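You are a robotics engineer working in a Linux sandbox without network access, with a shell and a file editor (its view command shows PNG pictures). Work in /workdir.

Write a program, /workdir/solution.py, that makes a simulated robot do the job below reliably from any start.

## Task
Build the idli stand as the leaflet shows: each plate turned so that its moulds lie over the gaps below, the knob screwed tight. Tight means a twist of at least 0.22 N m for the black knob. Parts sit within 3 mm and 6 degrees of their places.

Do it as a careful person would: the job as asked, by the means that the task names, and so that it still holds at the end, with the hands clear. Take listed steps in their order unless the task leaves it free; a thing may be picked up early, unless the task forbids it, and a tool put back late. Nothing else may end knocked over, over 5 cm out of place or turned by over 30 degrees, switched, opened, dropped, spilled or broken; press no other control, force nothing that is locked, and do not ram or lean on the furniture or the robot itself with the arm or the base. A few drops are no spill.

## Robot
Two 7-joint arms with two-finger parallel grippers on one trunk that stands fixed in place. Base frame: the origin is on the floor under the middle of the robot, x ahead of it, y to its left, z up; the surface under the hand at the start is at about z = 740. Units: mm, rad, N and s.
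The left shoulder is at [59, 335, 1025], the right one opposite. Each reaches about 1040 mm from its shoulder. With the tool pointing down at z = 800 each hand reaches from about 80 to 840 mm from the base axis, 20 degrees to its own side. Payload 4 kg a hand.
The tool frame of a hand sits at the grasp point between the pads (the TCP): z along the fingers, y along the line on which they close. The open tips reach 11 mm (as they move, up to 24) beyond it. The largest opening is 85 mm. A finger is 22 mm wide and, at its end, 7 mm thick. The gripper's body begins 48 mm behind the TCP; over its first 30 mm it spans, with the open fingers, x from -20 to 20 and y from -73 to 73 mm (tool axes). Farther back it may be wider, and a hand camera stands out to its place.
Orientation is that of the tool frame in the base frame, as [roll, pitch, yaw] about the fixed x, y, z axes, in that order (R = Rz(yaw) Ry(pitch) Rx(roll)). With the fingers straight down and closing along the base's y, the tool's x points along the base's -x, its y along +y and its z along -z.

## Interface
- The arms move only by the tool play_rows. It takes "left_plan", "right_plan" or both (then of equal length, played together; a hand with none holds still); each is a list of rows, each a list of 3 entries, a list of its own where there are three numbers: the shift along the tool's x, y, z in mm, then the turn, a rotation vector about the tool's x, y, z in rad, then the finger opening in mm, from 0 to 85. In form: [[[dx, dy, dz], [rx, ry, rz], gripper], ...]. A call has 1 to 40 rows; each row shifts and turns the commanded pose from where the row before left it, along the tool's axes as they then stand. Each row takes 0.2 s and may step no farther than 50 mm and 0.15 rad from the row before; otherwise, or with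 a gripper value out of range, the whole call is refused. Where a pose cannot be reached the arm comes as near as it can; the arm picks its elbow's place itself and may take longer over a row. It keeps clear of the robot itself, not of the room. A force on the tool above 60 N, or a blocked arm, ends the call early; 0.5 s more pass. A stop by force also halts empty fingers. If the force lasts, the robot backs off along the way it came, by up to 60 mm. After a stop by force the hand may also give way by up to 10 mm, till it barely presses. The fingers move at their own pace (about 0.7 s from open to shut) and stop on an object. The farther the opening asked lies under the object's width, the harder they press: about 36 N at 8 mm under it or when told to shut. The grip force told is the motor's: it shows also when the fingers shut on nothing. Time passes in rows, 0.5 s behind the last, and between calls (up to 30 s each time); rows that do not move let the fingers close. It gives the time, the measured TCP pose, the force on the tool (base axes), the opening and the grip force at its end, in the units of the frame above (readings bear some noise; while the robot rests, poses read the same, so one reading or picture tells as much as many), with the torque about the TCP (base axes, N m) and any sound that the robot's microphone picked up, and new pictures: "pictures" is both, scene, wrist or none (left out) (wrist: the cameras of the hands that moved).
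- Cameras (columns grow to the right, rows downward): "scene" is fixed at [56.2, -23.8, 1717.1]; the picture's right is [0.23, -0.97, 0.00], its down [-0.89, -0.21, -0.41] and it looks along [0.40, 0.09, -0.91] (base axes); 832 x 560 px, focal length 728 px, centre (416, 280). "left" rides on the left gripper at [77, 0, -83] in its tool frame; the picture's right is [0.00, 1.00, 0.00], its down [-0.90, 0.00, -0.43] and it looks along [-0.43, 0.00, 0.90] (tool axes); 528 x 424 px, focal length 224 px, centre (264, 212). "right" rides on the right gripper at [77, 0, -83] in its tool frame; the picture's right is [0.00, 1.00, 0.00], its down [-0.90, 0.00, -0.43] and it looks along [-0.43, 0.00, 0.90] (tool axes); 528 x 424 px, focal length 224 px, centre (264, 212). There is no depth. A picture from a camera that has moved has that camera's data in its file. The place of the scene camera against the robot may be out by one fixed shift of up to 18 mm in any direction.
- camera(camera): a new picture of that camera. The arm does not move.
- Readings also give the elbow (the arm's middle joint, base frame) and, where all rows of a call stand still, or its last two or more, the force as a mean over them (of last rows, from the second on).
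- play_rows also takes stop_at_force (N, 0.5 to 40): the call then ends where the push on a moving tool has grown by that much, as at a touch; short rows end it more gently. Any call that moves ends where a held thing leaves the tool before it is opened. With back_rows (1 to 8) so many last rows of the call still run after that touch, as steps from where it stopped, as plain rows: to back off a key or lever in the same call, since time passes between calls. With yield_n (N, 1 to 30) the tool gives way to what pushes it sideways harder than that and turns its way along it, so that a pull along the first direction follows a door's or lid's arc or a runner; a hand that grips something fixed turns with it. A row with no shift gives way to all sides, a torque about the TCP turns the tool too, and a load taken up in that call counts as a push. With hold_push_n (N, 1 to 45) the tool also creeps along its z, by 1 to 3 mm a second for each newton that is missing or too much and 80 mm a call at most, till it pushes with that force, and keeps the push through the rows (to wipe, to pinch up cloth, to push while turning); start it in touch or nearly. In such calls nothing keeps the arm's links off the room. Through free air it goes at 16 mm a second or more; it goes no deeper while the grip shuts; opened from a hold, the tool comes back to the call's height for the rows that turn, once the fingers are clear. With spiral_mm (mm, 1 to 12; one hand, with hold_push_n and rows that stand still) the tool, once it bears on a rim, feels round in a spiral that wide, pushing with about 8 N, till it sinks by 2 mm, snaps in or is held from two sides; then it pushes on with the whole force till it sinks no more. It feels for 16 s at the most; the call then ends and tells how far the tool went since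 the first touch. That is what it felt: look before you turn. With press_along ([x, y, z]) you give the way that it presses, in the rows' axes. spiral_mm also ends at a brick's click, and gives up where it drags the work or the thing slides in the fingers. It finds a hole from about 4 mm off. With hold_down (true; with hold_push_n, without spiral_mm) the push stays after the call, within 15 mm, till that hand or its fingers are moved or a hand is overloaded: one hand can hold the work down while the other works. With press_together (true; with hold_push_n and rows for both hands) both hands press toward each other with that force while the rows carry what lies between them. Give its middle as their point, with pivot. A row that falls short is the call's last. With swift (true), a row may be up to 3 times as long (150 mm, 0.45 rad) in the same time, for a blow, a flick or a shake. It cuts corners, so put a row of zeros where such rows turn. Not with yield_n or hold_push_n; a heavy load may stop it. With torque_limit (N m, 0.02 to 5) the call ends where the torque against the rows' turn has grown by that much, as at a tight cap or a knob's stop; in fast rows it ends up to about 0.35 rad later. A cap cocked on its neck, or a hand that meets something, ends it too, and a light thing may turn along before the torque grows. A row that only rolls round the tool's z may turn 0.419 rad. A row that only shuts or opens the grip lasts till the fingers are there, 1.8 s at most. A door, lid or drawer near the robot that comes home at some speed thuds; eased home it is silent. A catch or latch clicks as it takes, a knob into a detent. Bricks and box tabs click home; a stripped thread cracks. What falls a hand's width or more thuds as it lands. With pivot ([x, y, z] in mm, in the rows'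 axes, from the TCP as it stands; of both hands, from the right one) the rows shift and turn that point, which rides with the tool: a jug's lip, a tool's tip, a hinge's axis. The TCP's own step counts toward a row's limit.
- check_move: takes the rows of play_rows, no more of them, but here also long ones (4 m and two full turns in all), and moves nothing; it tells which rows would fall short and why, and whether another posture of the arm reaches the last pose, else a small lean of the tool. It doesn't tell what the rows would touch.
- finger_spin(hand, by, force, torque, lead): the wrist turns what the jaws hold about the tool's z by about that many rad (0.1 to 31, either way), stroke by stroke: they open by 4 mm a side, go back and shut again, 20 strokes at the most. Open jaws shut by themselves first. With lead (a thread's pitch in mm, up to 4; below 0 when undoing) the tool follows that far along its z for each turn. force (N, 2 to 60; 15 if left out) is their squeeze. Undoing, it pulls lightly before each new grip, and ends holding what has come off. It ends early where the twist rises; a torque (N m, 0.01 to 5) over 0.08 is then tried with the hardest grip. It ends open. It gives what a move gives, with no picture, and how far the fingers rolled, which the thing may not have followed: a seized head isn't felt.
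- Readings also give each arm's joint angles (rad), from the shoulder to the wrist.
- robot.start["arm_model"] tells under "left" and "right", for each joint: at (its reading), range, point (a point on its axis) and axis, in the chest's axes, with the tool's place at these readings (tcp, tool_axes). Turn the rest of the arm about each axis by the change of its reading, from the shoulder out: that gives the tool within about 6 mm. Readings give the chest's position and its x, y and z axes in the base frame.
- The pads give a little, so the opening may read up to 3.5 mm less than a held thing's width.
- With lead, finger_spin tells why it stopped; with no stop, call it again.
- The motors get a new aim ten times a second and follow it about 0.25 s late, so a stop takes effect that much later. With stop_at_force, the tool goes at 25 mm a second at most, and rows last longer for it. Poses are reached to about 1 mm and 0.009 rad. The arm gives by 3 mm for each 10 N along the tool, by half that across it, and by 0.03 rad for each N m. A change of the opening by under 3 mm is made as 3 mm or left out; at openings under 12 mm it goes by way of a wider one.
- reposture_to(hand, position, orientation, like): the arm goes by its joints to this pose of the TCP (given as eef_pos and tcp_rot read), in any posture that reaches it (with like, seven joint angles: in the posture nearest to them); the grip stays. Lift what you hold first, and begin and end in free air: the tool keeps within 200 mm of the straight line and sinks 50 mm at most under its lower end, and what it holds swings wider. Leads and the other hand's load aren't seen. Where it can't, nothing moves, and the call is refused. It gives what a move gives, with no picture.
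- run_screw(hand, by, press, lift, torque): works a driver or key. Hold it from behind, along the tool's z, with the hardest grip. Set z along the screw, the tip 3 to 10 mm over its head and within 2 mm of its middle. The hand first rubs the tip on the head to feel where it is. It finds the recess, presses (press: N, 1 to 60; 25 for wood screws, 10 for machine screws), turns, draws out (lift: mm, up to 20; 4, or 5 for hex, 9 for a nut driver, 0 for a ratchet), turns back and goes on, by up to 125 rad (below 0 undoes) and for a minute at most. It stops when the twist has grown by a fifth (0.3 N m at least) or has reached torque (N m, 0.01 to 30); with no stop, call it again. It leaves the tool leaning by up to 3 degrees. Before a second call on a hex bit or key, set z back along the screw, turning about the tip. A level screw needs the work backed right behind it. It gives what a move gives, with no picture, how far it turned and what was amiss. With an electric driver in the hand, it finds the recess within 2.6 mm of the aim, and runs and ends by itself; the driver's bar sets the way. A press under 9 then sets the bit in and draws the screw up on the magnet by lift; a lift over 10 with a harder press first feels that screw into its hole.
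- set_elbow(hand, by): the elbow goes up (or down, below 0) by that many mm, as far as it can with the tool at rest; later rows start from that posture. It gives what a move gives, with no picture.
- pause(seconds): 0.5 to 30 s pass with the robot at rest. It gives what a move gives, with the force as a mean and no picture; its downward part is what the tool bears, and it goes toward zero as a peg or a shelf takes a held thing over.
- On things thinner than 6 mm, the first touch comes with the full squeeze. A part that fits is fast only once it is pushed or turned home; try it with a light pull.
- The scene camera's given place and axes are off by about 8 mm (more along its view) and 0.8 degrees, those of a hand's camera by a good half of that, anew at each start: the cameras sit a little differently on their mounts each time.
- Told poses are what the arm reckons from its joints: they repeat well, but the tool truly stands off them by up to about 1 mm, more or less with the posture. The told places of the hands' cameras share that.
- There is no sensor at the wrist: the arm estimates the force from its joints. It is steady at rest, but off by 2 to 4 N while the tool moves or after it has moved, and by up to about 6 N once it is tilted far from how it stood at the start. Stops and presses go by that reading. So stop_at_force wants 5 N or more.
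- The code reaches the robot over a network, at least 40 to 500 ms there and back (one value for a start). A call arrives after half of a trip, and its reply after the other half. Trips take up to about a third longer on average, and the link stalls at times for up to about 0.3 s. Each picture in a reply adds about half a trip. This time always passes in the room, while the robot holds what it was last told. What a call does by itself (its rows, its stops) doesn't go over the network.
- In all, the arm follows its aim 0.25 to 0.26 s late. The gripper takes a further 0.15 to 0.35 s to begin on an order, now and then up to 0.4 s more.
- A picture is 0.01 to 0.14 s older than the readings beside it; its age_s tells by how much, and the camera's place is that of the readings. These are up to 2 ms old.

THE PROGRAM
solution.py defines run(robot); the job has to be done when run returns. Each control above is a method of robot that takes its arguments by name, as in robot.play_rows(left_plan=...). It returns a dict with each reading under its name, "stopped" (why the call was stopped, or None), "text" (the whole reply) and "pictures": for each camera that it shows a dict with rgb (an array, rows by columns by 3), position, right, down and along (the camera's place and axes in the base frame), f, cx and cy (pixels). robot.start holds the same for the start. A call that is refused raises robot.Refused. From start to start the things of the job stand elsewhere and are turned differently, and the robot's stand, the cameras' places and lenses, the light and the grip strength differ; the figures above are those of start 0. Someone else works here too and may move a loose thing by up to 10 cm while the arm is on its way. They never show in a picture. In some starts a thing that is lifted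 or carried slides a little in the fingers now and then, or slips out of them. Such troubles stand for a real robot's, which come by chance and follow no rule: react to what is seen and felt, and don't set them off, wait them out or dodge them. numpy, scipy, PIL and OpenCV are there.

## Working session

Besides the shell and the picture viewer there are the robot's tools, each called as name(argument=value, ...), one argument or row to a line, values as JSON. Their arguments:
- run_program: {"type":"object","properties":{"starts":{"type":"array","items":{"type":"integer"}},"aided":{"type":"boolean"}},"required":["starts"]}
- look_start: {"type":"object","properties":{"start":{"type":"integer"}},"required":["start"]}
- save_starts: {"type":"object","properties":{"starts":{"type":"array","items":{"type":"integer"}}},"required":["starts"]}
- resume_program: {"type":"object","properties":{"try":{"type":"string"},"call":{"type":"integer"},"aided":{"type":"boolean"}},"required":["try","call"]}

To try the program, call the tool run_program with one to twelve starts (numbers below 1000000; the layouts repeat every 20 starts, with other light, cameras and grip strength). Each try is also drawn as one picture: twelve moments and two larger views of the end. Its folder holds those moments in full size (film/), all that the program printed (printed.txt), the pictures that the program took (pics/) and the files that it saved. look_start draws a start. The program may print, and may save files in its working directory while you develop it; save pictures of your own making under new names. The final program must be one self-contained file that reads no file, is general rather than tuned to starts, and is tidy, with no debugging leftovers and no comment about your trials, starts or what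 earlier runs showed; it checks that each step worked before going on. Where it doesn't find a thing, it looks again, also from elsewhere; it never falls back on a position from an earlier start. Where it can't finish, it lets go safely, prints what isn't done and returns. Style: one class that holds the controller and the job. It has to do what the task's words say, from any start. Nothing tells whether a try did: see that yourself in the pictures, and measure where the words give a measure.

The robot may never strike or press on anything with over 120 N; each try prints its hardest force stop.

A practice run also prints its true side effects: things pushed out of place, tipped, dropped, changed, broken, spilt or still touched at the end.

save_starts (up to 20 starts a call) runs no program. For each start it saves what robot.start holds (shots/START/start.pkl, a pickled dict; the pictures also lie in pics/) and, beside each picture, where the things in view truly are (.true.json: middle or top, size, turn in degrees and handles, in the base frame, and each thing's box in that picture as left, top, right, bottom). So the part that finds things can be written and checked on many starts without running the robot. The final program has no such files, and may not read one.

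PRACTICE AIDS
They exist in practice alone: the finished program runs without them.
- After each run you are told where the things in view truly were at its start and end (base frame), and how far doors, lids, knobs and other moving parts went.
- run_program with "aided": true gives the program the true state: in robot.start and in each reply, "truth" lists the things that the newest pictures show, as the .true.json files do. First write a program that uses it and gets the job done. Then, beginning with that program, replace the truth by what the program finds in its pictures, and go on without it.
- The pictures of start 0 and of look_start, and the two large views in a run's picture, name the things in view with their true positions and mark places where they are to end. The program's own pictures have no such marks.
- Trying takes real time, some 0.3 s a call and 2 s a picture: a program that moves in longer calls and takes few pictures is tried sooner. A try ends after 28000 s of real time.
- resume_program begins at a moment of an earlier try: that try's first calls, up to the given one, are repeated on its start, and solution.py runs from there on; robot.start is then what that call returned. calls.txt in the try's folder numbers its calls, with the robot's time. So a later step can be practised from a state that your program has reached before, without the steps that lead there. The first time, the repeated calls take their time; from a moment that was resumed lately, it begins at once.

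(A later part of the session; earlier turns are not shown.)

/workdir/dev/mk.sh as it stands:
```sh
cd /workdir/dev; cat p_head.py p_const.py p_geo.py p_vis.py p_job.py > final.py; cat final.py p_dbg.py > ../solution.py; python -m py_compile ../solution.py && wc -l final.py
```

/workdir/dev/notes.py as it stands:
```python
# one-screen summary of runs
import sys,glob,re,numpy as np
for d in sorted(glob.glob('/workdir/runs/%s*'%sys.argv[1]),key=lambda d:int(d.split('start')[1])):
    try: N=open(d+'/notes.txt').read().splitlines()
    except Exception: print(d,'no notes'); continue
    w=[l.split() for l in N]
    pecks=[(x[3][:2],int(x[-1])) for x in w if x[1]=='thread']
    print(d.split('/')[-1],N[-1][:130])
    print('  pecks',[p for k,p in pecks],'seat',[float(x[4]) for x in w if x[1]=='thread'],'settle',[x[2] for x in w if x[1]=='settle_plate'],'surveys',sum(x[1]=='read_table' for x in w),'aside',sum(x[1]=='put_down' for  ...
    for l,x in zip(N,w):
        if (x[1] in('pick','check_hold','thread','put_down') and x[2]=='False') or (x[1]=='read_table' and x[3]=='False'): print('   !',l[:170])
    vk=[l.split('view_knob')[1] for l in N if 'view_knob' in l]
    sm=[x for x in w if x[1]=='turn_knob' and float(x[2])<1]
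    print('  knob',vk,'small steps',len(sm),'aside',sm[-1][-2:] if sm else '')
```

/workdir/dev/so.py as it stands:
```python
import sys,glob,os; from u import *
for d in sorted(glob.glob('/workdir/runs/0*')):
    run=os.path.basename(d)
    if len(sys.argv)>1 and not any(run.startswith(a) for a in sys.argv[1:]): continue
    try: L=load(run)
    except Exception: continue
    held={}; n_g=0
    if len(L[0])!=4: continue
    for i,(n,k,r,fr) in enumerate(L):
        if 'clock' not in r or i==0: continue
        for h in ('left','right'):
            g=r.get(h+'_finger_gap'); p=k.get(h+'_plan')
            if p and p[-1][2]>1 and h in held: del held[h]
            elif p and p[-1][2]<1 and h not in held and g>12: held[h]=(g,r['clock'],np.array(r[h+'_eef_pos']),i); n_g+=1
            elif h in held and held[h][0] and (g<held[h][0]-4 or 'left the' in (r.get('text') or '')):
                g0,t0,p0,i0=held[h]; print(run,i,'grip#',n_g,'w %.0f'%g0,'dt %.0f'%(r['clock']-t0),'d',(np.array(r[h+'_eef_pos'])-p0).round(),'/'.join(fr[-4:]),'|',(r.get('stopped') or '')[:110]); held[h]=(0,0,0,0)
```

run_program(
  starts=[94,95,96,97,98,99,108,111,114,117,118,122],
  aided=true,
)

```text
start 94: the program ran to its end; ended at 1116 s after 725 calls; force stops 0; side effects: none; picture: runs/034_start94/film.png
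truly, at the start (base frame, mm): idli stand foot middle [503.0, 100.0, 823.0], turned 79.0 degrees; spacer sleeve middle [635.0, 175.0, 751.0], turned 149.0 degrees; idli plate middle [346.0, 324.0, 752.0], turned -179.0 degrees; spacer sleeve middle [298.0, 152.0, 751.0], turned 57.0 degrees; idli plate middle [393.0, -143.0, 752.0], turned 157.0 degrees; spacer sleeve middle [366.0, 184.0, 751.0], turned -113.0 degrees; idli plate middle [537.0, 287.0, 752.0], turned -179.0 degrees; spacer sleeve middle [497.0, -3.0, 751.0], turned -139.0 degrees; idli plate middle [586.0, -178.0, 752.0], turned 126.0 degrees; red washer middle [307.0, -2.0, 742.0], turned -123.0 degrees; black knob middle [660.0, 59.0, 755.0], turned -47.0 degrees; samosa middle [450.0, -380.0, 757.0], turned 21.0 degrees; chilli chutney middle [530.0, -381.0, 757.0], turned -65.0 degrees; samosa middle [365.0, -381.0, 757.0], turned 7.0 degrees; spice tin lid middle [515.0, 540.0, 756.0], turned 90.0 degrees; fennel cup middle [340.0, 540.0, 761.0], turned 170.0 degrees
truly, at the end (base frame, mm): idli stand foot middle [502.0, 102.0, 823.0], turned -45.0 degrees; idli plate middle [503.0, 101.0, 876.0], turned -48.0 degrees; idli plate middle [503.0, 102.0, 808.0], turned 43.0 degrees; idli plate middle [503.0, 101.0, 774.0], turned -2.0 degrees; idli plate middle [503.0, 102.0, 842.0], turned -3.0 degrees; red washer middle [502.0, 101.0, 891.0], turned 108.0 degrees; black knob middle [502.0, 102.0, 909.0], turned 146.0 degrees; samosa middle [355.0, -460.0, 757.0], turned -180.0 degrees; fennel cup middle [340.0, 540.0, 761.0], turned 170.0 degrees; samosa middle [441.0, -460.0, 757.0], turned -166.0 degrees; samosa middle [365.0, -381.0, 757.0], turned 7.0 degrees; samosa middle [450.0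, -380.0, 757.0], turned 21.0 degrees; steel tray middle [445.0, -420.0, 745.0], turned 90.0 degrees; turmeric cup middle [348.0, 632.0, 761.0], turned 130.0 degrees; mint chutney middle [530.0, -459.0, 757.0], turned -90.0 degrees; spice tin lid middle [515.0, 540.0, 756.0], turned 90.0 degrees
723 The idli stand is built and its knob is tight, at about 0.34 N m.

start 95: the program ran to its end; ended at 1312 s after 738 calls; force stops 0; side effects: none; picture: runs/034_start95/film.png
truly, at the start (base frame, mm): idli stand foot middle [548.0, -26.0, 823.0], turned 87.0 degrees; spacer sleeve middle [389.0, -91.0, 751.0], turned -134.0 degrees; idli plate middle [392.0, 225.0, 752.0], turned -88.0 degrees; spacer sleeve middle [340.0, 106.0, 751.0], turned 30.0 degrees; idli plate middle [406.0, -266.0, 752.0], turned 157.0 degrees; spacer sleeve middle [443.0, -40.0, 751.0], turned -141.0 degrees; idli plate middle [593.0, 188.0, 752.0], turned 102.0 degrees; spacer sleeve middle [349.0, -70.0, 751.0], turned 77.0 degrees; idli plate middle [591.0, -252.0, 752.0], turned 130.0 degrees; red washer middle [351.0, -11.0, 742.0], turned 142.0 degrees; black knob middle [662.0, -81.0, 755.0], turned 158.0 degrees; spice tin lid middle [515.0, 440.0, 756.0], turned 90.0 degrees; chilli chutney middle [530.0, -481.0, 757.0], turned -65.0 degrees; samosa middle [450.0, -480.0, 757.0], turned 21.0 degrees; fennel cup middle [340.0, 440.0, 761.0], turned 170.0 degrees; leaflet middle [820.0, 22.0, 873.0], turned -89.0 degrees
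truly, at the end (base frame, mm): idli stand foot middle [545.0, -22.0, 823.0], turned -14.0 degrees; idli plate middle [544.0, -22.0, 876.0], turned 163.0 degrees; idli plate middle [545.0, -23.0, 808.0], turned 74.0 degrees; idli plate middle [544.0, -22.0, 842.0], turned 28.0 degrees; idli plate middle [545.0, -21.0, 774.0], turned 29.0 degrees; red washer middle [544.0, -22.0, 891.0], turned 36.0 degrees; black knob middle [545.0, -22.0, 909.0], turned -42.0 degrees; fennel cup middle [340.0, 440.0, 761.0], turned 170.0 degrees; samosa middle [366.0, -480.0, 757.0], turned 7.0 degrees; turmeric cup middle [348.0, 532.0, 761.0], turned 130.0 degrees; samosa middle [356.0, -560.0, 757.0], turned -180.0 degrees; samosa middle [450.0, -480.0, 757.0], turned 21.0 degrees; samosa middle [441.0, -560.0, 757.0], turned -166.0 degrees; steel tray middle [445.0, -520.0, 745.0], turned 90.0 degrees; mustard cup middle [340.0, 624.0, 761.0], turned 90.0 degrees; chilli chutney middle [530.0, -481.0, 757.0], turned -65.0 degrees
736 The idli stand is built and its knob is tight, at about 0.42 N m.

start 96: the program ran to its end; ended at 958 s after 707 calls; force stops 0; side effects: none; picture: runs/034_start96/film.png
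truly, at the start (base frame, mm): idli stand foot middle [507.0, 68.0, 823.0], turned 93.0 degrees; spacer sleeve middle [288.0, 215.0, 751.0], turned 93.0 degrees; idli plate middle [404.0, 248.0, 752.0], turned 91.0 degrees; spacer sleeve middle [619.0, 75.0, 751.0], turned -101.0 degrees; idli plate middle [404.0, -137.0, 752.0], turned 141.0 degrees; spacer sleeve middle [297.0, 62.0, 751.0], turned -93.0 degrees; idli plate middle [640.0, 261.0, 752.0], turned -179.0 degrees; spacer sleeve middle [392.0, 44.0, 751.0], turned 132.0 degrees; idli plate middle [598.0, -184.0, 752.0], turned 136.0 degrees; red washer middle [342.0, 90.0, 742.0], turned 127.0 degrees; black knob middle [289.0, 171.0, 755.0], turned -177.0 degrees; chilli chutney middle [530.0, -381.0, 757.0], turned -65.0 degrees; samosa middle [450.0, -380.0, 757.0], turned 21.0 degrees; samosa middle [365.0, -381.0, 757.0], turned 7.0 degrees; steel tray middle [445.0, -420.0, 745.0], turned 90.0 degrees; mint chutney middle [530.0, -459.0, 757.0], turned -90.0 degrees
truly, at the end (base frame, mm): idli stand foot middle [505.0, 70.0, 823.0], turned 43.0 degrees; spacer sleeve middle [506.0, 70.0, 866.0], turned 26.0 degrees; idli plate middle [505.0, 70.0, 808.0], turned 84.0 degrees; idli plate middle [506.0, 70.0, 842.0], turned 129.0 degrees; idli plate middle [506.0, 70.0, 876.0], turned 83.0 degrees; red washer middle [506.0, 70.0, 891.0], turned 72.0 degrees; black knob middle [505.0, 70.0, 909.0], turned 85.0 degrees; samosa middle [355.0, -460.0, 757.0], turned -180.0 degrees; samosa middle [441.0, -460.0, 757.0], turned -166.0 degrees; samosa middle [365.0, -381.0, 757.0], turned 7.0 degrees; samosa middle [450.0, -380.0, 757.0], turned 21.0 degrees; steel tray middle [445.0, -420.0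, 745.0], turned 90.0 degrees; mint chutney middle [530.0, -459.0, 757.0], turned -90.0 degrees; spice tin lid middle [515.0, 540.0, 756.0], turned 90.0 degrees; chilli chutney middle [530.0, -381.0, 757.0], turned -65.0 degrees
705 The idli stand is built and its knob is tight, at about 0.40 N m.

start 97: the program ran to its end; ended at 968 s after 721 calls; force stops 0; side effects: none; picture: runs/034_start97/film.png
truly, at the start (base frame, mm): idli stand foot middle [613.0, -67.0, 823.0], turned 2.0 degrees; spacer sleeve middle [514.0, -138.0, 751.0], turned -123.0 degrees; idli plate middle [372.0, 122.0, 752.0], turned 80.0 degrees; spacer sleeve middle [425.0, -144.0, 751.0], turned -66.0 degrees; idli plate middle [346.0, -347.0, 752.0], turned -98.0 degrees; spacer sleeve middle [562.0, -251.0, 751.0], turned -118.0 degrees; idli plate middle [583.0, 146.0, 752.0], turned 90.0 degrees; spacer sleeve middle [516.0, -190.0, 751.0], turned -151.0 degrees; idli plate middle [567.0, -372.0, 752.0], turned 176.0 degrees; red washer middle [352.0, -111.0, 742.0], turned 72.0 degrees; black knob middle [634.0, -191.0, 755.0], turned -61.0 degrees; samosa middle [450.0, -530.0, 757.0], turned 21.0 degrees; chilli chutney middle [530.0, -531.0, 757.0], turned -65.0 degrees; samosa middle [366.0, -530.0, 757.0], turned 7.0 degrees; spice tin lid middle [515.0, 390.0, 756.0], turned 90.0 degrees; steel tray middle [445.0, -570.0, 745.0], turned 90.0 degrees
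truly, at the end (base frame, mm): idli stand foot middle [611.0, -66.0, 823.0], turned -58.0 degrees; spacer sleeve middle [611.0, -67.0, 763.0], turned -142.0 degrees; idli plate middle [611.0, -67.0, 842.0], turned -32.0 degrees; spacer sleeve middle [611.0, -66.0, 797.0], turned -120.0 degrees; idli plate middle [611.0, -66.0, 808.0], turned -76.0 degrees; spacer sleeve middle [611.0, -66.0, 831.0], turned -157.0 degrees; idli plate middle [611.0, -67.0, 876.0], turned 13.0 degrees; spacer sleeve middle [611.0, -66.0, 865.0], turned 136.0 degrees; idli plate middle [611.0, -66.0, 774.0], turned 150.0 degrees; red washer middle [611.0, -67.0, 891.0], turned 2.0 degrees; black knob middle [611.0, -66.0, 909.0], turned 139.0 degrees; turmeric cup middle [348.0, 482.0, 761.0], turned 130.0 degrees; samosa middle [366.0, -530.0, 757.0], turned 7.0 degrees; fennel cup middle [340.0, 390.0, 761.0], turned 170.0 degrees; samosa middle [450.0, -530.0, 757.0], turned 21.0 degrees; samosa middle [356.0, -610.0, 757.0], turned -180.0 degrees
719 The idli stand is built and its knob is tight, at about 0.42 N m.

start 98: the program ran to its end; ended at 952 s after 606 calls; force stops 0; side effects: none; picture: runs/034_start98/film.png
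truly, at the start (base frame, mm): idli stand foot middle [621.0, -70.0, 823.0], turned -94.0 degrees; spacer sleeve middle [598.0, 60.0, 751.0], turned 33.0 degrees; idli plate middle [428.0, 263.0, 752.0], turned 108.0 degrees; spacer sleeve middle [524.0, 86.0, 751.0], turned 21.0 degrees; idli plate middle [427.0, -211.0, 752.0], turned -178.0 degrees; spacer sleeve middle [344.0, -51.0, 751.0], turned 121.0 degrees; idli plate middle [656.0, 274.0, 752.0], turned 99.0 degrees; spacer sleeve middle [712.0, 49.0, 751.0], turned -15.0 degrees; idli plate middle [610.0, -238.0, 752.0], turned -1.0 degrees; red washer middle [609.0, 111.0, 742.0], turned 20.0 degrees; black knob middle [406.0, -37.0, 755.0], turned -124.0 degrees; samosa middle [500.0, -380.0, 757.0], turned 21.0 degrees; samosa middle [416.0, -380.0, 757.0], turned 7.0 degrees; chilli chutney middle [580.0, -381.0, 757.0], turned -65.0 degrees; steel tray middle [495.0, -420.0, 745.0], turned 90.0 degrees; samosa middle [491.0, -460.0, 757.0], turned -166.0 degrees
truly, at the end (base frame, mm): idli stand foot middle [623.0, -72.0, 823.0], turned -102.0 degrees; idli plate middle [623.0, -72.0, 842.0], turned 14.0 degrees; idli plate middle [623.0, -71.0, 808.0], turned -121.0 degrees; idli plate middle [623.0, -72.0, 876.0], turned 60.0 degrees; idli plate middle [624.0, -72.0, 774.0], turned 13.0 degrees; red washer middle [623.0, -72.0, 891.0], turned -7.0 degrees; black knob middle [623.0, -72.0, 909.0], turned -171.0 degrees; fennel cup middle [390.0, 540.0, 761.0], turned 170.0 degrees; samosa middle [406.0, -460.0, 757.0], turned -180.0 degrees; samosa middle [416.0, -380.0, 757.0], turned 7.0 degrees; samosa middle [491.0, -460.0, 757.0], turned -166.0 degrees; turmeric cup middle [398.0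, 632.0, 761.0], turned 130.0 degrees; samosa middle [500.0, -380.0, 757.0], turned 21.0 degrees; steel tray middle [495.0, -420.0, 745.0], turned 90.0 degrees; mint chutney middle [580.0, -459.0, 757.0], turned -90.0 degrees; spice tin lid middle [565.0, 540.0, 756.0], turned 90.0 degrees
604 The idli stand is built and its knob is tight, at about 0.45 N m.

start 99: the program ran to its end; ended at 1010 s after 657 calls; force stops 0; side effects: none; picture: runs/034_start99/film.png
truly, at the start (base frame, mm): idli stand foot middle [455.0, 0.0, 823.0], turned 90.0 degrees; spacer sleeve middle [585.0, -4.0, 751.0], turned -62.0 degrees; idli plate middle [329.0, 270.0, 752.0], turned -172.0 degrees; spacer sleeve middle [353.0, -50.0, 751.0], turned 172.0 degrees; idli plate middle [334.0, -198.0, 752.0], turned 158.0 degrees; spacer sleeve middle [322.0, 103.0, 751.0], turned 13.0 degrees; idli plate middle [522.0, 212.0, 752.0], turned 91.0 degrees; spacer sleeve middle [574.0, 98.0, 751.0], turned -27.0 degrees; idli plate middle [550.0, -200.0, 752.0], turned 176.0 degrees; red washer middle [265.0, -48.0, 742.0], turned -109.0 degrees; black knob middle [354.0, 31.0, 755.0], turned 87.0 degrees; spice tin lid middle [465.0, 490.0, 756.0], turned 90.0 degrees; chilli chutney middle [480.0, -431.0, 757.0], turned -65.0 degrees; fennel cup middle [290.0, 490.0, 761.0], turned 170.0 degrees; samosa middle [400.0, -430.0, 757.0], turned 21.0 degrees; leaflet middle [789.0, -52.0, 873.0], turned -99.0 degrees
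truly, at the end (base frame, mm): idli plate middle [458.0, -3.0, 808.0], turned 98.0 degrees; idli plate middle [459.0, -3.0, 842.0], turned 143.0 degrees; idli plate middle [459.0, -3.0, 774.0], turned 52.0 degrees; idli plate middle [459.0, -3.0, 876.0], turned -172.0 degrees; red washer middle [459.0, -3.0, 891.0], turned -114.0 degrees; black knob middle [458.0, -3.0, 909.0], turned 21.0 degrees; samosa middle [391.0, -510.0, 757.0], turned -166.0 degrees; fennel cup middle [290.0, 490.0, 761.0], turned 170.0 degrees; samosa middle [305.0, -510.0, 757.0], turned -180.0 degrees; samosa middle [400.0, -430.0, 757.0], turned 21.0 degrees; samosa middle [315.0, -431.0, 757.0], turned 7.0 degrees; steel tray middle [395.0, -470.0, 745.0], turned 90.0 degrees; turmeric cup middle [298.0, 582.0, 761.0], turned 130.0 degrees; mint chutney middle [480.0, -509.0, 757.0], turned -90.0 degrees; chilli chutney middle [480.0, -431.0, 757.0], turned -65.0 degrees; spice tin lid middle [465.0, 490.0, 756.0], turned 90.0 degrees
655 The idli stand is built and its knob is tight, at about 0.45 N m.

start 108: the program ran to its end; ended at 925 s after 582 calls; force stops 0; side effects: none; picture: runs/034_start108/film.png
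truly, at the start (base frame, mm): idli stand foot middle [583.0, 14.0, 823.0], turned 87.0 degrees; spacer sleeve middle [397.0, -60.0, 751.0], turned 85.0 degrees; idli plate middle [438.0, 208.0, 752.0], turned 106.0 degrees; spacer sleeve middle [399.0, -20.0, 751.0], turned 60.0 degrees; idli plate middle [406.0, -256.0, 752.0], turned 6.0 degrees; spacer sleeve middle [439.0, -104.0, 751.0], turned -112.0 degrees; idli plate middle [646.0, 223.0, 752.0], turned 83.0 degrees; spacer sleeve middle [684.0, 21.0, 751.0], turned 3.0 degrees; idli plate middle [634.0, -259.0, 752.0], turned -22.0 degrees; red washer middle [612.0, -84.0, 742.0], turned -179.0 degrees; black knob middle [466.0, -45.0, 755.0], turned 156.0 degrees; spice tin lid middle [565.0, 490.0, 756.0], turned 90.0 degrees; fennel cup middle [390.0, 490.0, 761.0], turned 170.0 degrees; samosa middle [415.0, -431.0, 757.0], turned 7.0 degrees; samosa middle [500.0, -430.0, 757.0], turned 21.0 degrees; chilli chutney middle [580.0, -431.0, 757.0], turned -65.0 degrees
truly, at the end (base frame, mm): idli stand foot middle [582.0, 14.0, 823.0], turned 78.0 degrees; idli plate middle [581.0, 14.0, 808.0], turned 68.0 degrees; idli plate middle [581.0, 14.0, 842.0], turned 24.0 degrees; idli plate middle [581.0, 14.0, 876.0], turned 69.0 degrees; idli plate middle [582.0, 14.0, 774.0], turned 23.0 degrees; red washer middle [581.0, 14.0, 891.0], turned 161.0 degrees; black knob middle [582.0, 14.0, 909.0], turned 53.0 degrees; fennel cup middle [390.0, 490.0, 761.0], turned 170.0 degrees; samosa middle [405.0, -510.0, 757.0], turned -180.0 degrees; samosa middle [415.0, -431.0, 757.0], turned 7.0 degrees; turmeric cup middle [398.0, 582.0, 761.0], turned 130.0 degrees; samosa middle [491.0, -510.0,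 757.0], turned -166.0 degrees; samosa middle [500.0, -430.0, 757.0], turned 21.0 degrees; steel tray middle [495.0, -470.0, 745.0], turned 90.0 degrees; mustard cup middle [390.0, 674.0, 761.0], turned 90.0 degrees; spice tin lid middle [565.0, 490.0, 756.0], turned 90.0 degrees
580 The idli stand is built and its knob is tight, at about 0.49 N m.

start 111: the program ran to its end; ended at 1100 s after 827 calls; force stops 0; side effects: none; picture: runs/034_start111/film.png
truly, at the start (base frame, mm): idli stand foot middle [660.0, -6.0, 823.0], turned 176.0 degrees; spacer sleeve middle [318.0, -61.0, 751.0], turned -175.0 degrees; idli plate middle [412.0, 273.0, 752.0], turned -166.0 degrees; spacer sleeve middle [409.0, -87.0, 751.0], turned -162.0 degrees; idli plate middle [448.0, -240.0, 752.0], turned 150.0 degrees; spacer sleeve middle [400.0, -39.0, 751.0], turned -158.0 degrees; idli plate middle [645.0, 185.0, 752.0], turned 116.0 degrees; spacer sleeve middle [466.0, 128.0, 751.0], turned 84.0 degrees; idli plate middle [656.0, -226.0, 752.0], turned 130.0 degrees; red washer middle [493.0, 75.0, 742.0], turned 38.0 degrees; black knob middle [508.0, -11.0, 755.0], turned -110.0 degrees; samosa middle [500.0, -430.0, 757.0], turned 21.0 degrees; chilli chutney middle [580.0, -431.0, 757.0], turned -65.0 degrees; samosa middle [415.0, -431.0, 757.0], turned 7.0 degrees; steel tray middle [495.0, -470.0, 745.0], turned 90.0 degrees; samosa middle [491.0, -510.0, 757.0], turned -166.0 degrees
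truly, at the end (base frame, mm): idli plate middle [655.0, -3.0, 876.0], turned -137.0 degrees; idli plate middle [656.0, -4.0, 808.0], turned -136.0 degrees; idli plate middle [656.0, -4.0, 774.0], turned 179.0 degrees; idli plate middle [656.0, -3.0, 842.0], turned -92.0 degrees; red washer middle [655.0, -3.0, 891.0], turned 112.0 degrees; black knob middle [655.0, -3.0, 909.0], turned -64.0 degrees; fennel cup middle [390.0, 490.0, 761.0], turned 170.0 degrees; samosa middle [405.0, -510.0, 757.0], turned -180.0 degrees; samosa middle [415.0, -431.0, 757.0], turned 7.0 degrees; turmeric cup middle [398.0, 582.0, 761.0], turned 130.0 degrees; samosa middle [491.0, -510.0, 757.0], turned -166.0 degrees; samosa middle [500.0, -430.0, 757.0], turned 21.0 degrees; steel tray middle [495.0, -470.0, 745.0], turned 90.0 degrees; mustard cup middle [390.0, 674.0, 761.0], turned 90.0 degrees; spice tin lid middle [565.0, 490.0, 756.0], turned 90.0 degrees; mint chutney middle [580.0, -509.0, 757.0], turned -90.0 degrees
825 The idli stand is built and its knob is tight, at about 0.31 N m.

start 114: the program ran to its end; ended at 1231 s after 650 calls; force stops 0; side effects: none; picture: runs/034_start114/film.png
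truly, at the start (base frame, mm): idli stand foot middle [503.0, 100.0, 823.0], turned 79.0 degrees; spacer sleeve middle [635.0, 175.0, 751.0], turned 149.0 degrees; idli plate middle [346.0, 324.0, 752.0], turned -179.0 degrees; spacer sleeve middle [298.0, 152.0, 751.0], turned 57.0 degrees; idli plate middle [393.0, -143.0, 752.0], turned 157.0 degrees; spacer sleeve middle [366.0, 184.0, 751.0], turned -113.0 degrees; idli plate middle [537.0, 287.0, 752.0], turned -179.0 degrees; spacer sleeve middle [497.0, -3.0, 751.0], turned -139.0 degrees; idli plate middle [586.0, -178.0, 752.0], turned 126.0 degrees; red washer middle [307.0, -2.0, 742.0], turned -123.0 degrees; black knob middle [660.0, 59.0, 755.0], turned -47.0 degrees; chilli chutney middle [530.0, -381.0, 757.0], turned -65.0 degrees; leaflet middle [823.0, 1.0, 873.0], turned -94.0 degrees; samosa middle [450.0, -380.0, 757.0], turned 21.0 degrees; spice tin lid middle [515.0, 540.0, 756.0], turned 90.0 degrees; fennel cup middle [340.0, 540.0, 761.0], turned 170.0 degrees
truly, at the end (base frame, mm): idli plate middle [502.0, 100.0, 876.0], turned -126.0 degrees; idli plate middle [502.0, 101.0, 808.0], turned -36.0 degrees; idli plate middle [503.0, 101.0, 774.0], turned -81.0 degrees; idli plate middle [502.0, 100.0, 842.0], turned -81.0 degrees; red washer middle [503.0, 100.0, 891.0], turned 28.0 degrees; black knob middle [503.0, 100.0, 909.0], turned 74.0 degrees; samosa middle [355.0, -460.0, 757.0], turned -180.0 degrees; fennel cup middle [340.0, 540.0, 761.0], turned 170.0 degrees; samosa middle [441.0, -460.0, 757.0], turned -166.0 degrees; samosa middle [365.0, -381.0, 757.0], turned 7.0 degrees; samosa middle [450.0, -380.0, 757.0], turned 21.0 degrees; steel tray middle [445.0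, -420.0, 745.0], turned 90.0 degrees; turmeric cup middle [348.0, 632.0, 761.0], turned 130.0 degrees; mint chutney middle [530.0, -459.0, 757.0], turned -90.0 degrees; spice tin lid middle [515.0, 540.0, 756.0], turned 90.0 degrees; chilli chutney middle [530.0, -381.0, 757.0], turned -65.0 degrees
648 The idli stand is built and its knob is tight, at about 0.46 N m.

start 117: the program ran to its end; ended at 1073 s after 594 calls; force stops 0; side effects: none; picture: runs/034_start117/film.png
truly, at the start (base frame, mm): idli stand foot middle [613.0, -67.0, 823.0], turned 2.0 degrees; spacer sleeve middle [514.0, -138.0, 751.0], turned -123.0 degrees; idli plate middle [372.0, 122.0, 752.0], turned 80.0 degrees; spacer sleeve middle [425.0, -144.0, 751.0], turned -66.0 degrees; idli plate middle [346.0, -347.0, 752.0], turned -98.0 degrees; spacer sleeve middle [562.0, -251.0, 751.0], turned -118.0 degrees; idli plate middle [583.0, 146.0, 752.0], turned 90.0 degrees; spacer sleeve middle [516.0, -190.0, 751.0], turned -151.0 degrees; idli plate middle [567.0, -372.0, 752.0], turned 176.0 degrees; red washer middle [352.0, -111.0, 742.0], turned 72.0 degrees; black knob middle [634.0, -191.0, 755.0], turned -61.0 degrees; chilli chutney middle [530.0, -531.0, 757.0], turned -65.0 degrees; samosa middle [450.0, -530.0, 757.0], turned 21.0 degrees; samosa middle [365.0, -531.0, 757.0], turned 7.0 degrees; steel tray middle [445.0, -570.0, 745.0], turned 90.0 degrees; mint chutney middle [530.0, -609.0, 757.0], turned -90.0 degrees
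truly, at the end (base frame, mm): idli stand foot middle [612.0, -68.0, 823.0], turned -3.0 degrees; spacer sleeve middle [611.0, -67.0, 763.0], turned -86.0 degrees; idli plate middle [612.0, -67.0, 842.0], turned 27.0 degrees; spacer sleeve middle [612.0, -67.0, 797.0], turned -64.0 degrees; idli plate middle [612.0, -67.0, 808.0], turned -18.0 degrees; spacer sleeve middle [612.0, -67.0, 831.0], turned -99.0 degrees; idli plate middle [612.0, -68.0, 876.0], turned 73.0 degrees; spacer sleeve middle [612.0, -67.0, 866.0], turned -165.0 degrees; idli plate middle [613.0, -67.0, 774.0], turned -153.0 degrees; red washer middle [612.0, -68.0, 891.0], turned 63.0 degrees; black knob middle [612.0, -68.0, 909.0], turned -149.0 degrees; turmeric cup middle [348.0, 482.0, 761.0], turned 130.0 degrees; samosa middle [365.0, -531.0, 757.0], turned 7.0 degrees; fennel cup middle [340.0, 390.0, 761.0], turned 170.0 degrees; mustard cup middle [340.0, 574.0, 761.0], turned 90.0 degrees; samosa middle [450.0, -530.0, 757.0], turned 21.0 degrees
592 The idli stand is built and its knob is tight, at about 0.45 N m.

start 118: the program ran to its end; ended at 1231 s after 741 calls; force stops 0; side effects: none; picture: runs/034_start118/film.png
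truly, at the start (base frame, mm): idli stand foot middle [621.0, -70.0, 823.0], turned -94.0 degrees; spacer sleeve middle [598.0, 60.0, 751.0], turned 33.0 degrees; idli plate middle [428.0, 263.0, 752.0], turned 108.0 degrees; spacer sleeve middle [524.0, 85.0, 751.0], turned 21.0 degrees; idli plate middle [427.0, -211.0, 752.0], turned -178.0 degrees; spacer sleeve middle [344.0, -52.0, 751.0], turned 121.0 degrees; idli plate middle [656.0, 274.0, 752.0], turned 99.0 degrees; spacer sleeve middle [712.0, 48.0, 751.0], turned -15.0 degrees; idli plate middle [610.0, -238.0, 752.0], turned -1.0 degrees; red washer middle [609.0, 111.0, 742.0], turned 20.0 degrees; black knob middle [406.0, -37.0, 755.0], turned -124.0 degrees; chilli chutney middle [580.0, -381.0, 757.0], turned -65.0 degrees; samosa middle [500.0, -380.0, 757.0], turned 21.0 degrees; samosa middle [415.0, -381.0, 757.0], turned 7.0 degrees; steel tray middle [495.0, -420.0, 745.0], turned 90.0 degrees; mint chutney middle [580.0, -459.0, 757.0], turned -90.0 degrees
truly, at the end (base frame, mm): idli stand foot middle [617.0, -71.0, 823.0], turned -158.0 degrees; idli plate middle [617.0, -70.0, 842.0], turned -36.0 degrees; idli plate middle [617.0, -70.0, 808.0], turned -170.0 degrees; idli plate middle [617.0, -71.0, 876.0], turned 9.0 degrees; idli plate middle [617.0, -71.0, 774.0], turned -34.0 degrees; red washer middle [617.0, -70.0, 891.0], turned -70.0 degrees; black knob middle [617.0, -71.0, 909.0], turned 85.0 degrees; fennel cup middle [390.0, 540.0, 761.0], turned 170.0 degrees; samosa middle [405.0, -460.0, 757.0], turned -180.0 degrees; samosa middle [415.0, -381.0, 757.0], turned 7.0 degrees; samosa middle [491.0, -460.0, 757.0], turned -166.0 degrees; turmeric cup middle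 [398.0, 632.0, 761.0], turned 130.0 degrees; samosa middle [500.0, -380.0, 757.0], turned 21.0 degrees; steel tray middle [495.0, -420.0, 745.0], turned 90.0 degrees; mint chutney middle [580.0, -459.0, 757.0], turned -90.0 degrees; spice tin lid middle [565.0, 540.0, 756.0], turned 90.0 degrees
739 The idli stand is built and its knob is tight, at about 0.37 N m.

start 122: the program ran to its end; ended at 940 s after 658 calls; force stops 0; side effects: none; picture: runs/034_start122/film.png
truly, at the start (base frame, mm): idli stand foot middle [508.0, -45.0, 823.0], turned 90.0 degrees; spacer sleeve middle [312.0, -34.0, 751.0], turned -82.0 degrees; idli plate middle [383.0, 199.0, 752.0], turned -166.0 degrees; spacer sleeve middle [404.0, -117.0, 751.0], turned -31.0 degrees; idli plate middle [370.0, -251.0, 752.0], turned 93.0 degrees; spacer sleeve middle [514.0, 62.0, 751.0], turned 71.0 degrees; idli plate middle [598.0, 236.0, 752.0], turned 90.0 degrees; spacer sleeve middle [275.0, -81.0, 751.0], turned 160.0 degrees; idli plate middle [588.0, -276.0, 752.0], turned 122.0 degrees; red washer middle [455.0, 69.0, 742.0], turned 121.0 degrees; black knob middle [570.0, 78.0, 755.0], turned 143.0 degrees; leaflet middle [827.0, -111.0, 873.0], turned -91.0 degrees; spice tin lid middle [515.0, 440.0, 756.0], turned 90.0 degrees; chilli chutney middle [530.0, -481.0, 757.0], turned -65.0 degrees; samosa middle [450.0, -480.0, 757.0], turned 21.0 degrees; fennel cup middle [340.0, 440.0, 761.0], turned 170.0 degrees
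truly, at the end (base frame, mm): idli stand foot middle [511.0, -44.0, 823.0], turned 87.0 degrees; idli plate middle [512.0, -44.0, 876.0], turned 177.0 degrees; idli plate middle [512.0, -44.0, 808.0], turned 176.0 degrees; idli plate middle [512.0, -44.0, 842.0], turned 132.0 degrees; idli plate middle [512.0, -44.0, 774.0], turned 130.0 degrees; red washer middle [512.0, -44.0, 891.0], turned 109.0 degrees; black knob middle [511.0, -44.0, 909.0], turned 62.0 degrees; fennel cup middle [340.0, 440.0, 761.0], turned 170.0 degrees; turmeric cup middle [348.0, 532.0, 761.0], turned 130.0 degrees; samosa middle [365.0, -481.0, 757.0], turned 7.0 degrees; samosa middle [355.0, -560.0, 757.0], turned -180.0 degrees; samosa middle [450.0, -480.0, 757.0], turned 21.0 degrees; samosa middle [441.0, -560.0, 757.0], turned -166.0 degrees; steel tray middle [445.0, -520.0, 745.0], turned 90.0 degrees; mustard cup middle [340.0, 624.0, 761.0], turned 90.0 degrees; chilli chutney middle [530.0, -481.0, 757.0], turned -65.0 degrees
656 The idli stand is built and its knob is tight, at about 0.46 N m.
```

```bash
cd /workdir/dev; python notes.py 034 | grep -v "^  knob" | cut -c1-180; for r in $(ls ../runs | grep -E '^034_'); do python k5.py $r 2>&1 | grep -E "^034.*grip"; done; python so.py 034 | cut -c1-120
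```

```text
034_start94 723 The idli stand is built and its knob is tight, at about 0.34 N m.
  pecks [2, 0, 0, 1, 0, 0, 0, 0, 0, 0] seat [-1.1, -0.8, -0.4, -0.4, -0.1, -0.6, -2.0, -0.4, -1.2, -0.6] settle ['0.0', '0.9', '0.8', '0.8'] surveys 2 aside 1
034_start95 736 The idli stand is built and its knob is tight, at about 0.42 N m.
  pecks [0, 0, 3, 0, 0, 0, 0, 0, 0, 0] seat [-0.5, 0.1, -0.2, -0.3, 0.2, -0.8, -1.7, -1.4, -1.5, -1.3] settle ['0.0', '1.0', '1.5', '1.1'] surveys 3 aside 1
   ! 339 pick False plate left [391.0, 226.0] 0.0 [0.41, 0.0] 0.42 30.0 
034_start96 705 The idli stand is built and its knob is tight, at about 0.40 N m.
  pecks [0, 0, 0, 0, 0, 0, 0, 0, 0, 2] seat [-0.5, -0.7, -0.8, -1.0, -0.9, -1.0, -0.5, 0.3, -0.0, -1.2] settle ['0.0', '1.2', '1.0', '0.8'] surveys 2 aside 1
034_start97 719 The idli stand is built and its knob is tight, at about 0.42 N m.
  pecks [0, 0, 0, 0, 5, 0, 1, 0, 0, 0] seat [0.3, -0.2, -0.3, 0.5, -0.1, -0.2, 0.2, -0.2, -0.1, 0.0] settle ['0.0', '1.0', '0.9', '1.0'] surveys 2 aside 1
034_start98 604 The idli stand is built and its knob is tight, at about 0.45 N m.
  pecks [0, 0, 0, 0, 0, 0, 0, 0, 0, 0] seat [-0.5, -1.2, -1.3, -0.1, 0.2, -0.2, -0.5, -0.6, -1.4, -0.5] settle ['0.0', '1.1', '0.8', '0.9'] surveys 3 aside 1
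   ! 146 pick False plate right [610.0, -238.0] 0.61 [-1.2, 0.61] -0.6 19.9 
034_start99 655 The idli stand is built and its knob is tight, at about 0.45 N m.
  pecks [0, 0, 0, 0, 0, 0, 4, 0, 0, 0] seat [-0.7, -0.7, -1.1, -0.6, -0.2, -0.7, -1.1, 0.3, -1.5, -0.1] settle ['0.0', '1.0', '1.1', '0.8'] surveys 4 aside 3
   ! 165 pick False plate right [551.0, -199.0] 0.61 [-1.26, 0.61] -1.2 25.6 
   ! 388 put_down False [525.0, -279.0, 741.0]
034_start108 580 The idli stand is built and its knob is tight, at about 0.49 N m.
  pecks [0, 0, 0, 0, 0, 1, 0, 0, 0, 0] seat [-1.1, -1.1, -1.2, -0.7, -0.9, -0.4, -0.3, -0.6, -1.2, -0.1] settle ['0.0', '0.6', '1.1', '1.0'] surveys 2 aside 1
034_start111 825 The idli stand is built and its knob is tight, at about 0.31 N m.
  pecks [0, 0, 0, 0, 0, 0, 0, 0, 0, 0] seat [-0.8, -1.1, -1.2, -0.8, -0.4, -0.1, -0.6, -0.2, -0.4, -0.4] settle ['0.0', '1.1', '0.9', '1.2'] surveys 2 aside 0
034_start114 648 The idli stand is built and its knob is tight, at about 0.46 N m.
  pecks [0, 0, 1, 0, 0, 0, 0, 0, 0, 0] seat [-0.1, 0.1, -1.2, -0.9, 0.2, 0.1, -1.8, -1.2, -2.6, -1.0] settle ['0.0', '1.2', '1.1', '1.2'] surveys 2 aside 0
034_start117 592 The idli stand is built and its knob is tight, at about 0.45 N m.
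  pecks [0, 0, 5, 0, 0, 0, 0, 0, 0, 0] seat [-0.5, -0.1, -1.0, -0.1, -0.5, -0.0, 0.4, -0.1, -1.6, -0.7] settle ['0.0', '0.6', '0.8', '1.2'] surveys 2 aside 1
034_start118 739 The idli stand is built and its knob is tight, at about 0.37 N m.
  pecks [0, 0, 0, 0, 0, 0, 0, 0, 0, 0] seat [-1.5, 0.1, 0.1, 0.0, 0.6, 0.2, 0.4, -1.3, -1.6, -0.2] settle ['0.0', '0.8', '1.1', '1.1'] surveys 3 aside 2
   ! 96 pick False sleeve right [599.0, 59.0] 0.61 [-0.56, 0.61] -0.6 12.6 
034_start122 656 The idli stand is built and its knob is tight, at about 0.46 N m.
  pecks [0, 0, 0, 0, 0, 0, 0, 0, 0, 0] seat [-0.7, -0.9, -1.2, -1.0, -0.9, -0.9, -1.2, -0.6, -0.4, -0.6] settle ['0.0', '1.0', '1.6', '1.1'] surveys 5 aside 2
   ! 147 pick False plate left [597.0, 236.0] 0.61 [1.17, 0.61] 0.6 30.0 
   ! 297 check_hold False plate [-0.0, -0.1, -7.0] [-0.003, 0.0]
   ! 409 pick False washer left [455.0, 69.0] 0.0 [2.12, 0.0] 1.8 6.2 
034_start108 grip 44 end 79 zero 0.11 sd 0.07 z0 915.0
034_start111 grip 20 end 34 zero -0.09 sd 0.10 z0 915.0
034_start114 grip 20 end 39 zero 0.04 sd 0.06 z0 915.0
034_start117 grip 35 end 65 zero -0.04 sd 0.07 z0 915.0
034_start118 grip 24 end 81 zero -0.09 sd 0.07 z0 915.0
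034_start122 grip 40 end 40 zero -0.09 sd 0.06 z0 915.0
034_start94 grip 20 end 31 zero -0.03 sd 0.07 z0 915.0
034_start95 grip 26 end 73 zero 0.08 sd 0.05 z0 915.0
034_start96 grip 25 end 56 zero 0.04 sd 0.07 z0 915.0
034_start97 grip 24 end 78 zero 0.06 sd 0.10 z0 915.0
034_start98 grip 44 end 49 zero -0.06 sd 0.08 z0 915.0
034_start99 grip 39 end 75 zero -0.03 sd 0.04 z0 915.0
034_start99 386 grip# 10 w 20 dt 3 d [ -1.   1. 117.] lift/rise/shift_by/move | stopped in row 5 (right hand): the held 
```

```bash
cd /workdir/dev; sh mk.sh; wc -l final.py ../solution.py; cp final.py ../solution.py; diff final.py ../solution.py && echo same; ls /workdir; grep -n "open(\|pickle\|truth\|np.load\|imwrite" ../solution.py
```

```text
1279 final.py
  1279 final.py
  1327 ../solution.py
  2606 total
same
__pycache__
dev
pics
runs
shots
solution.py
start0
```

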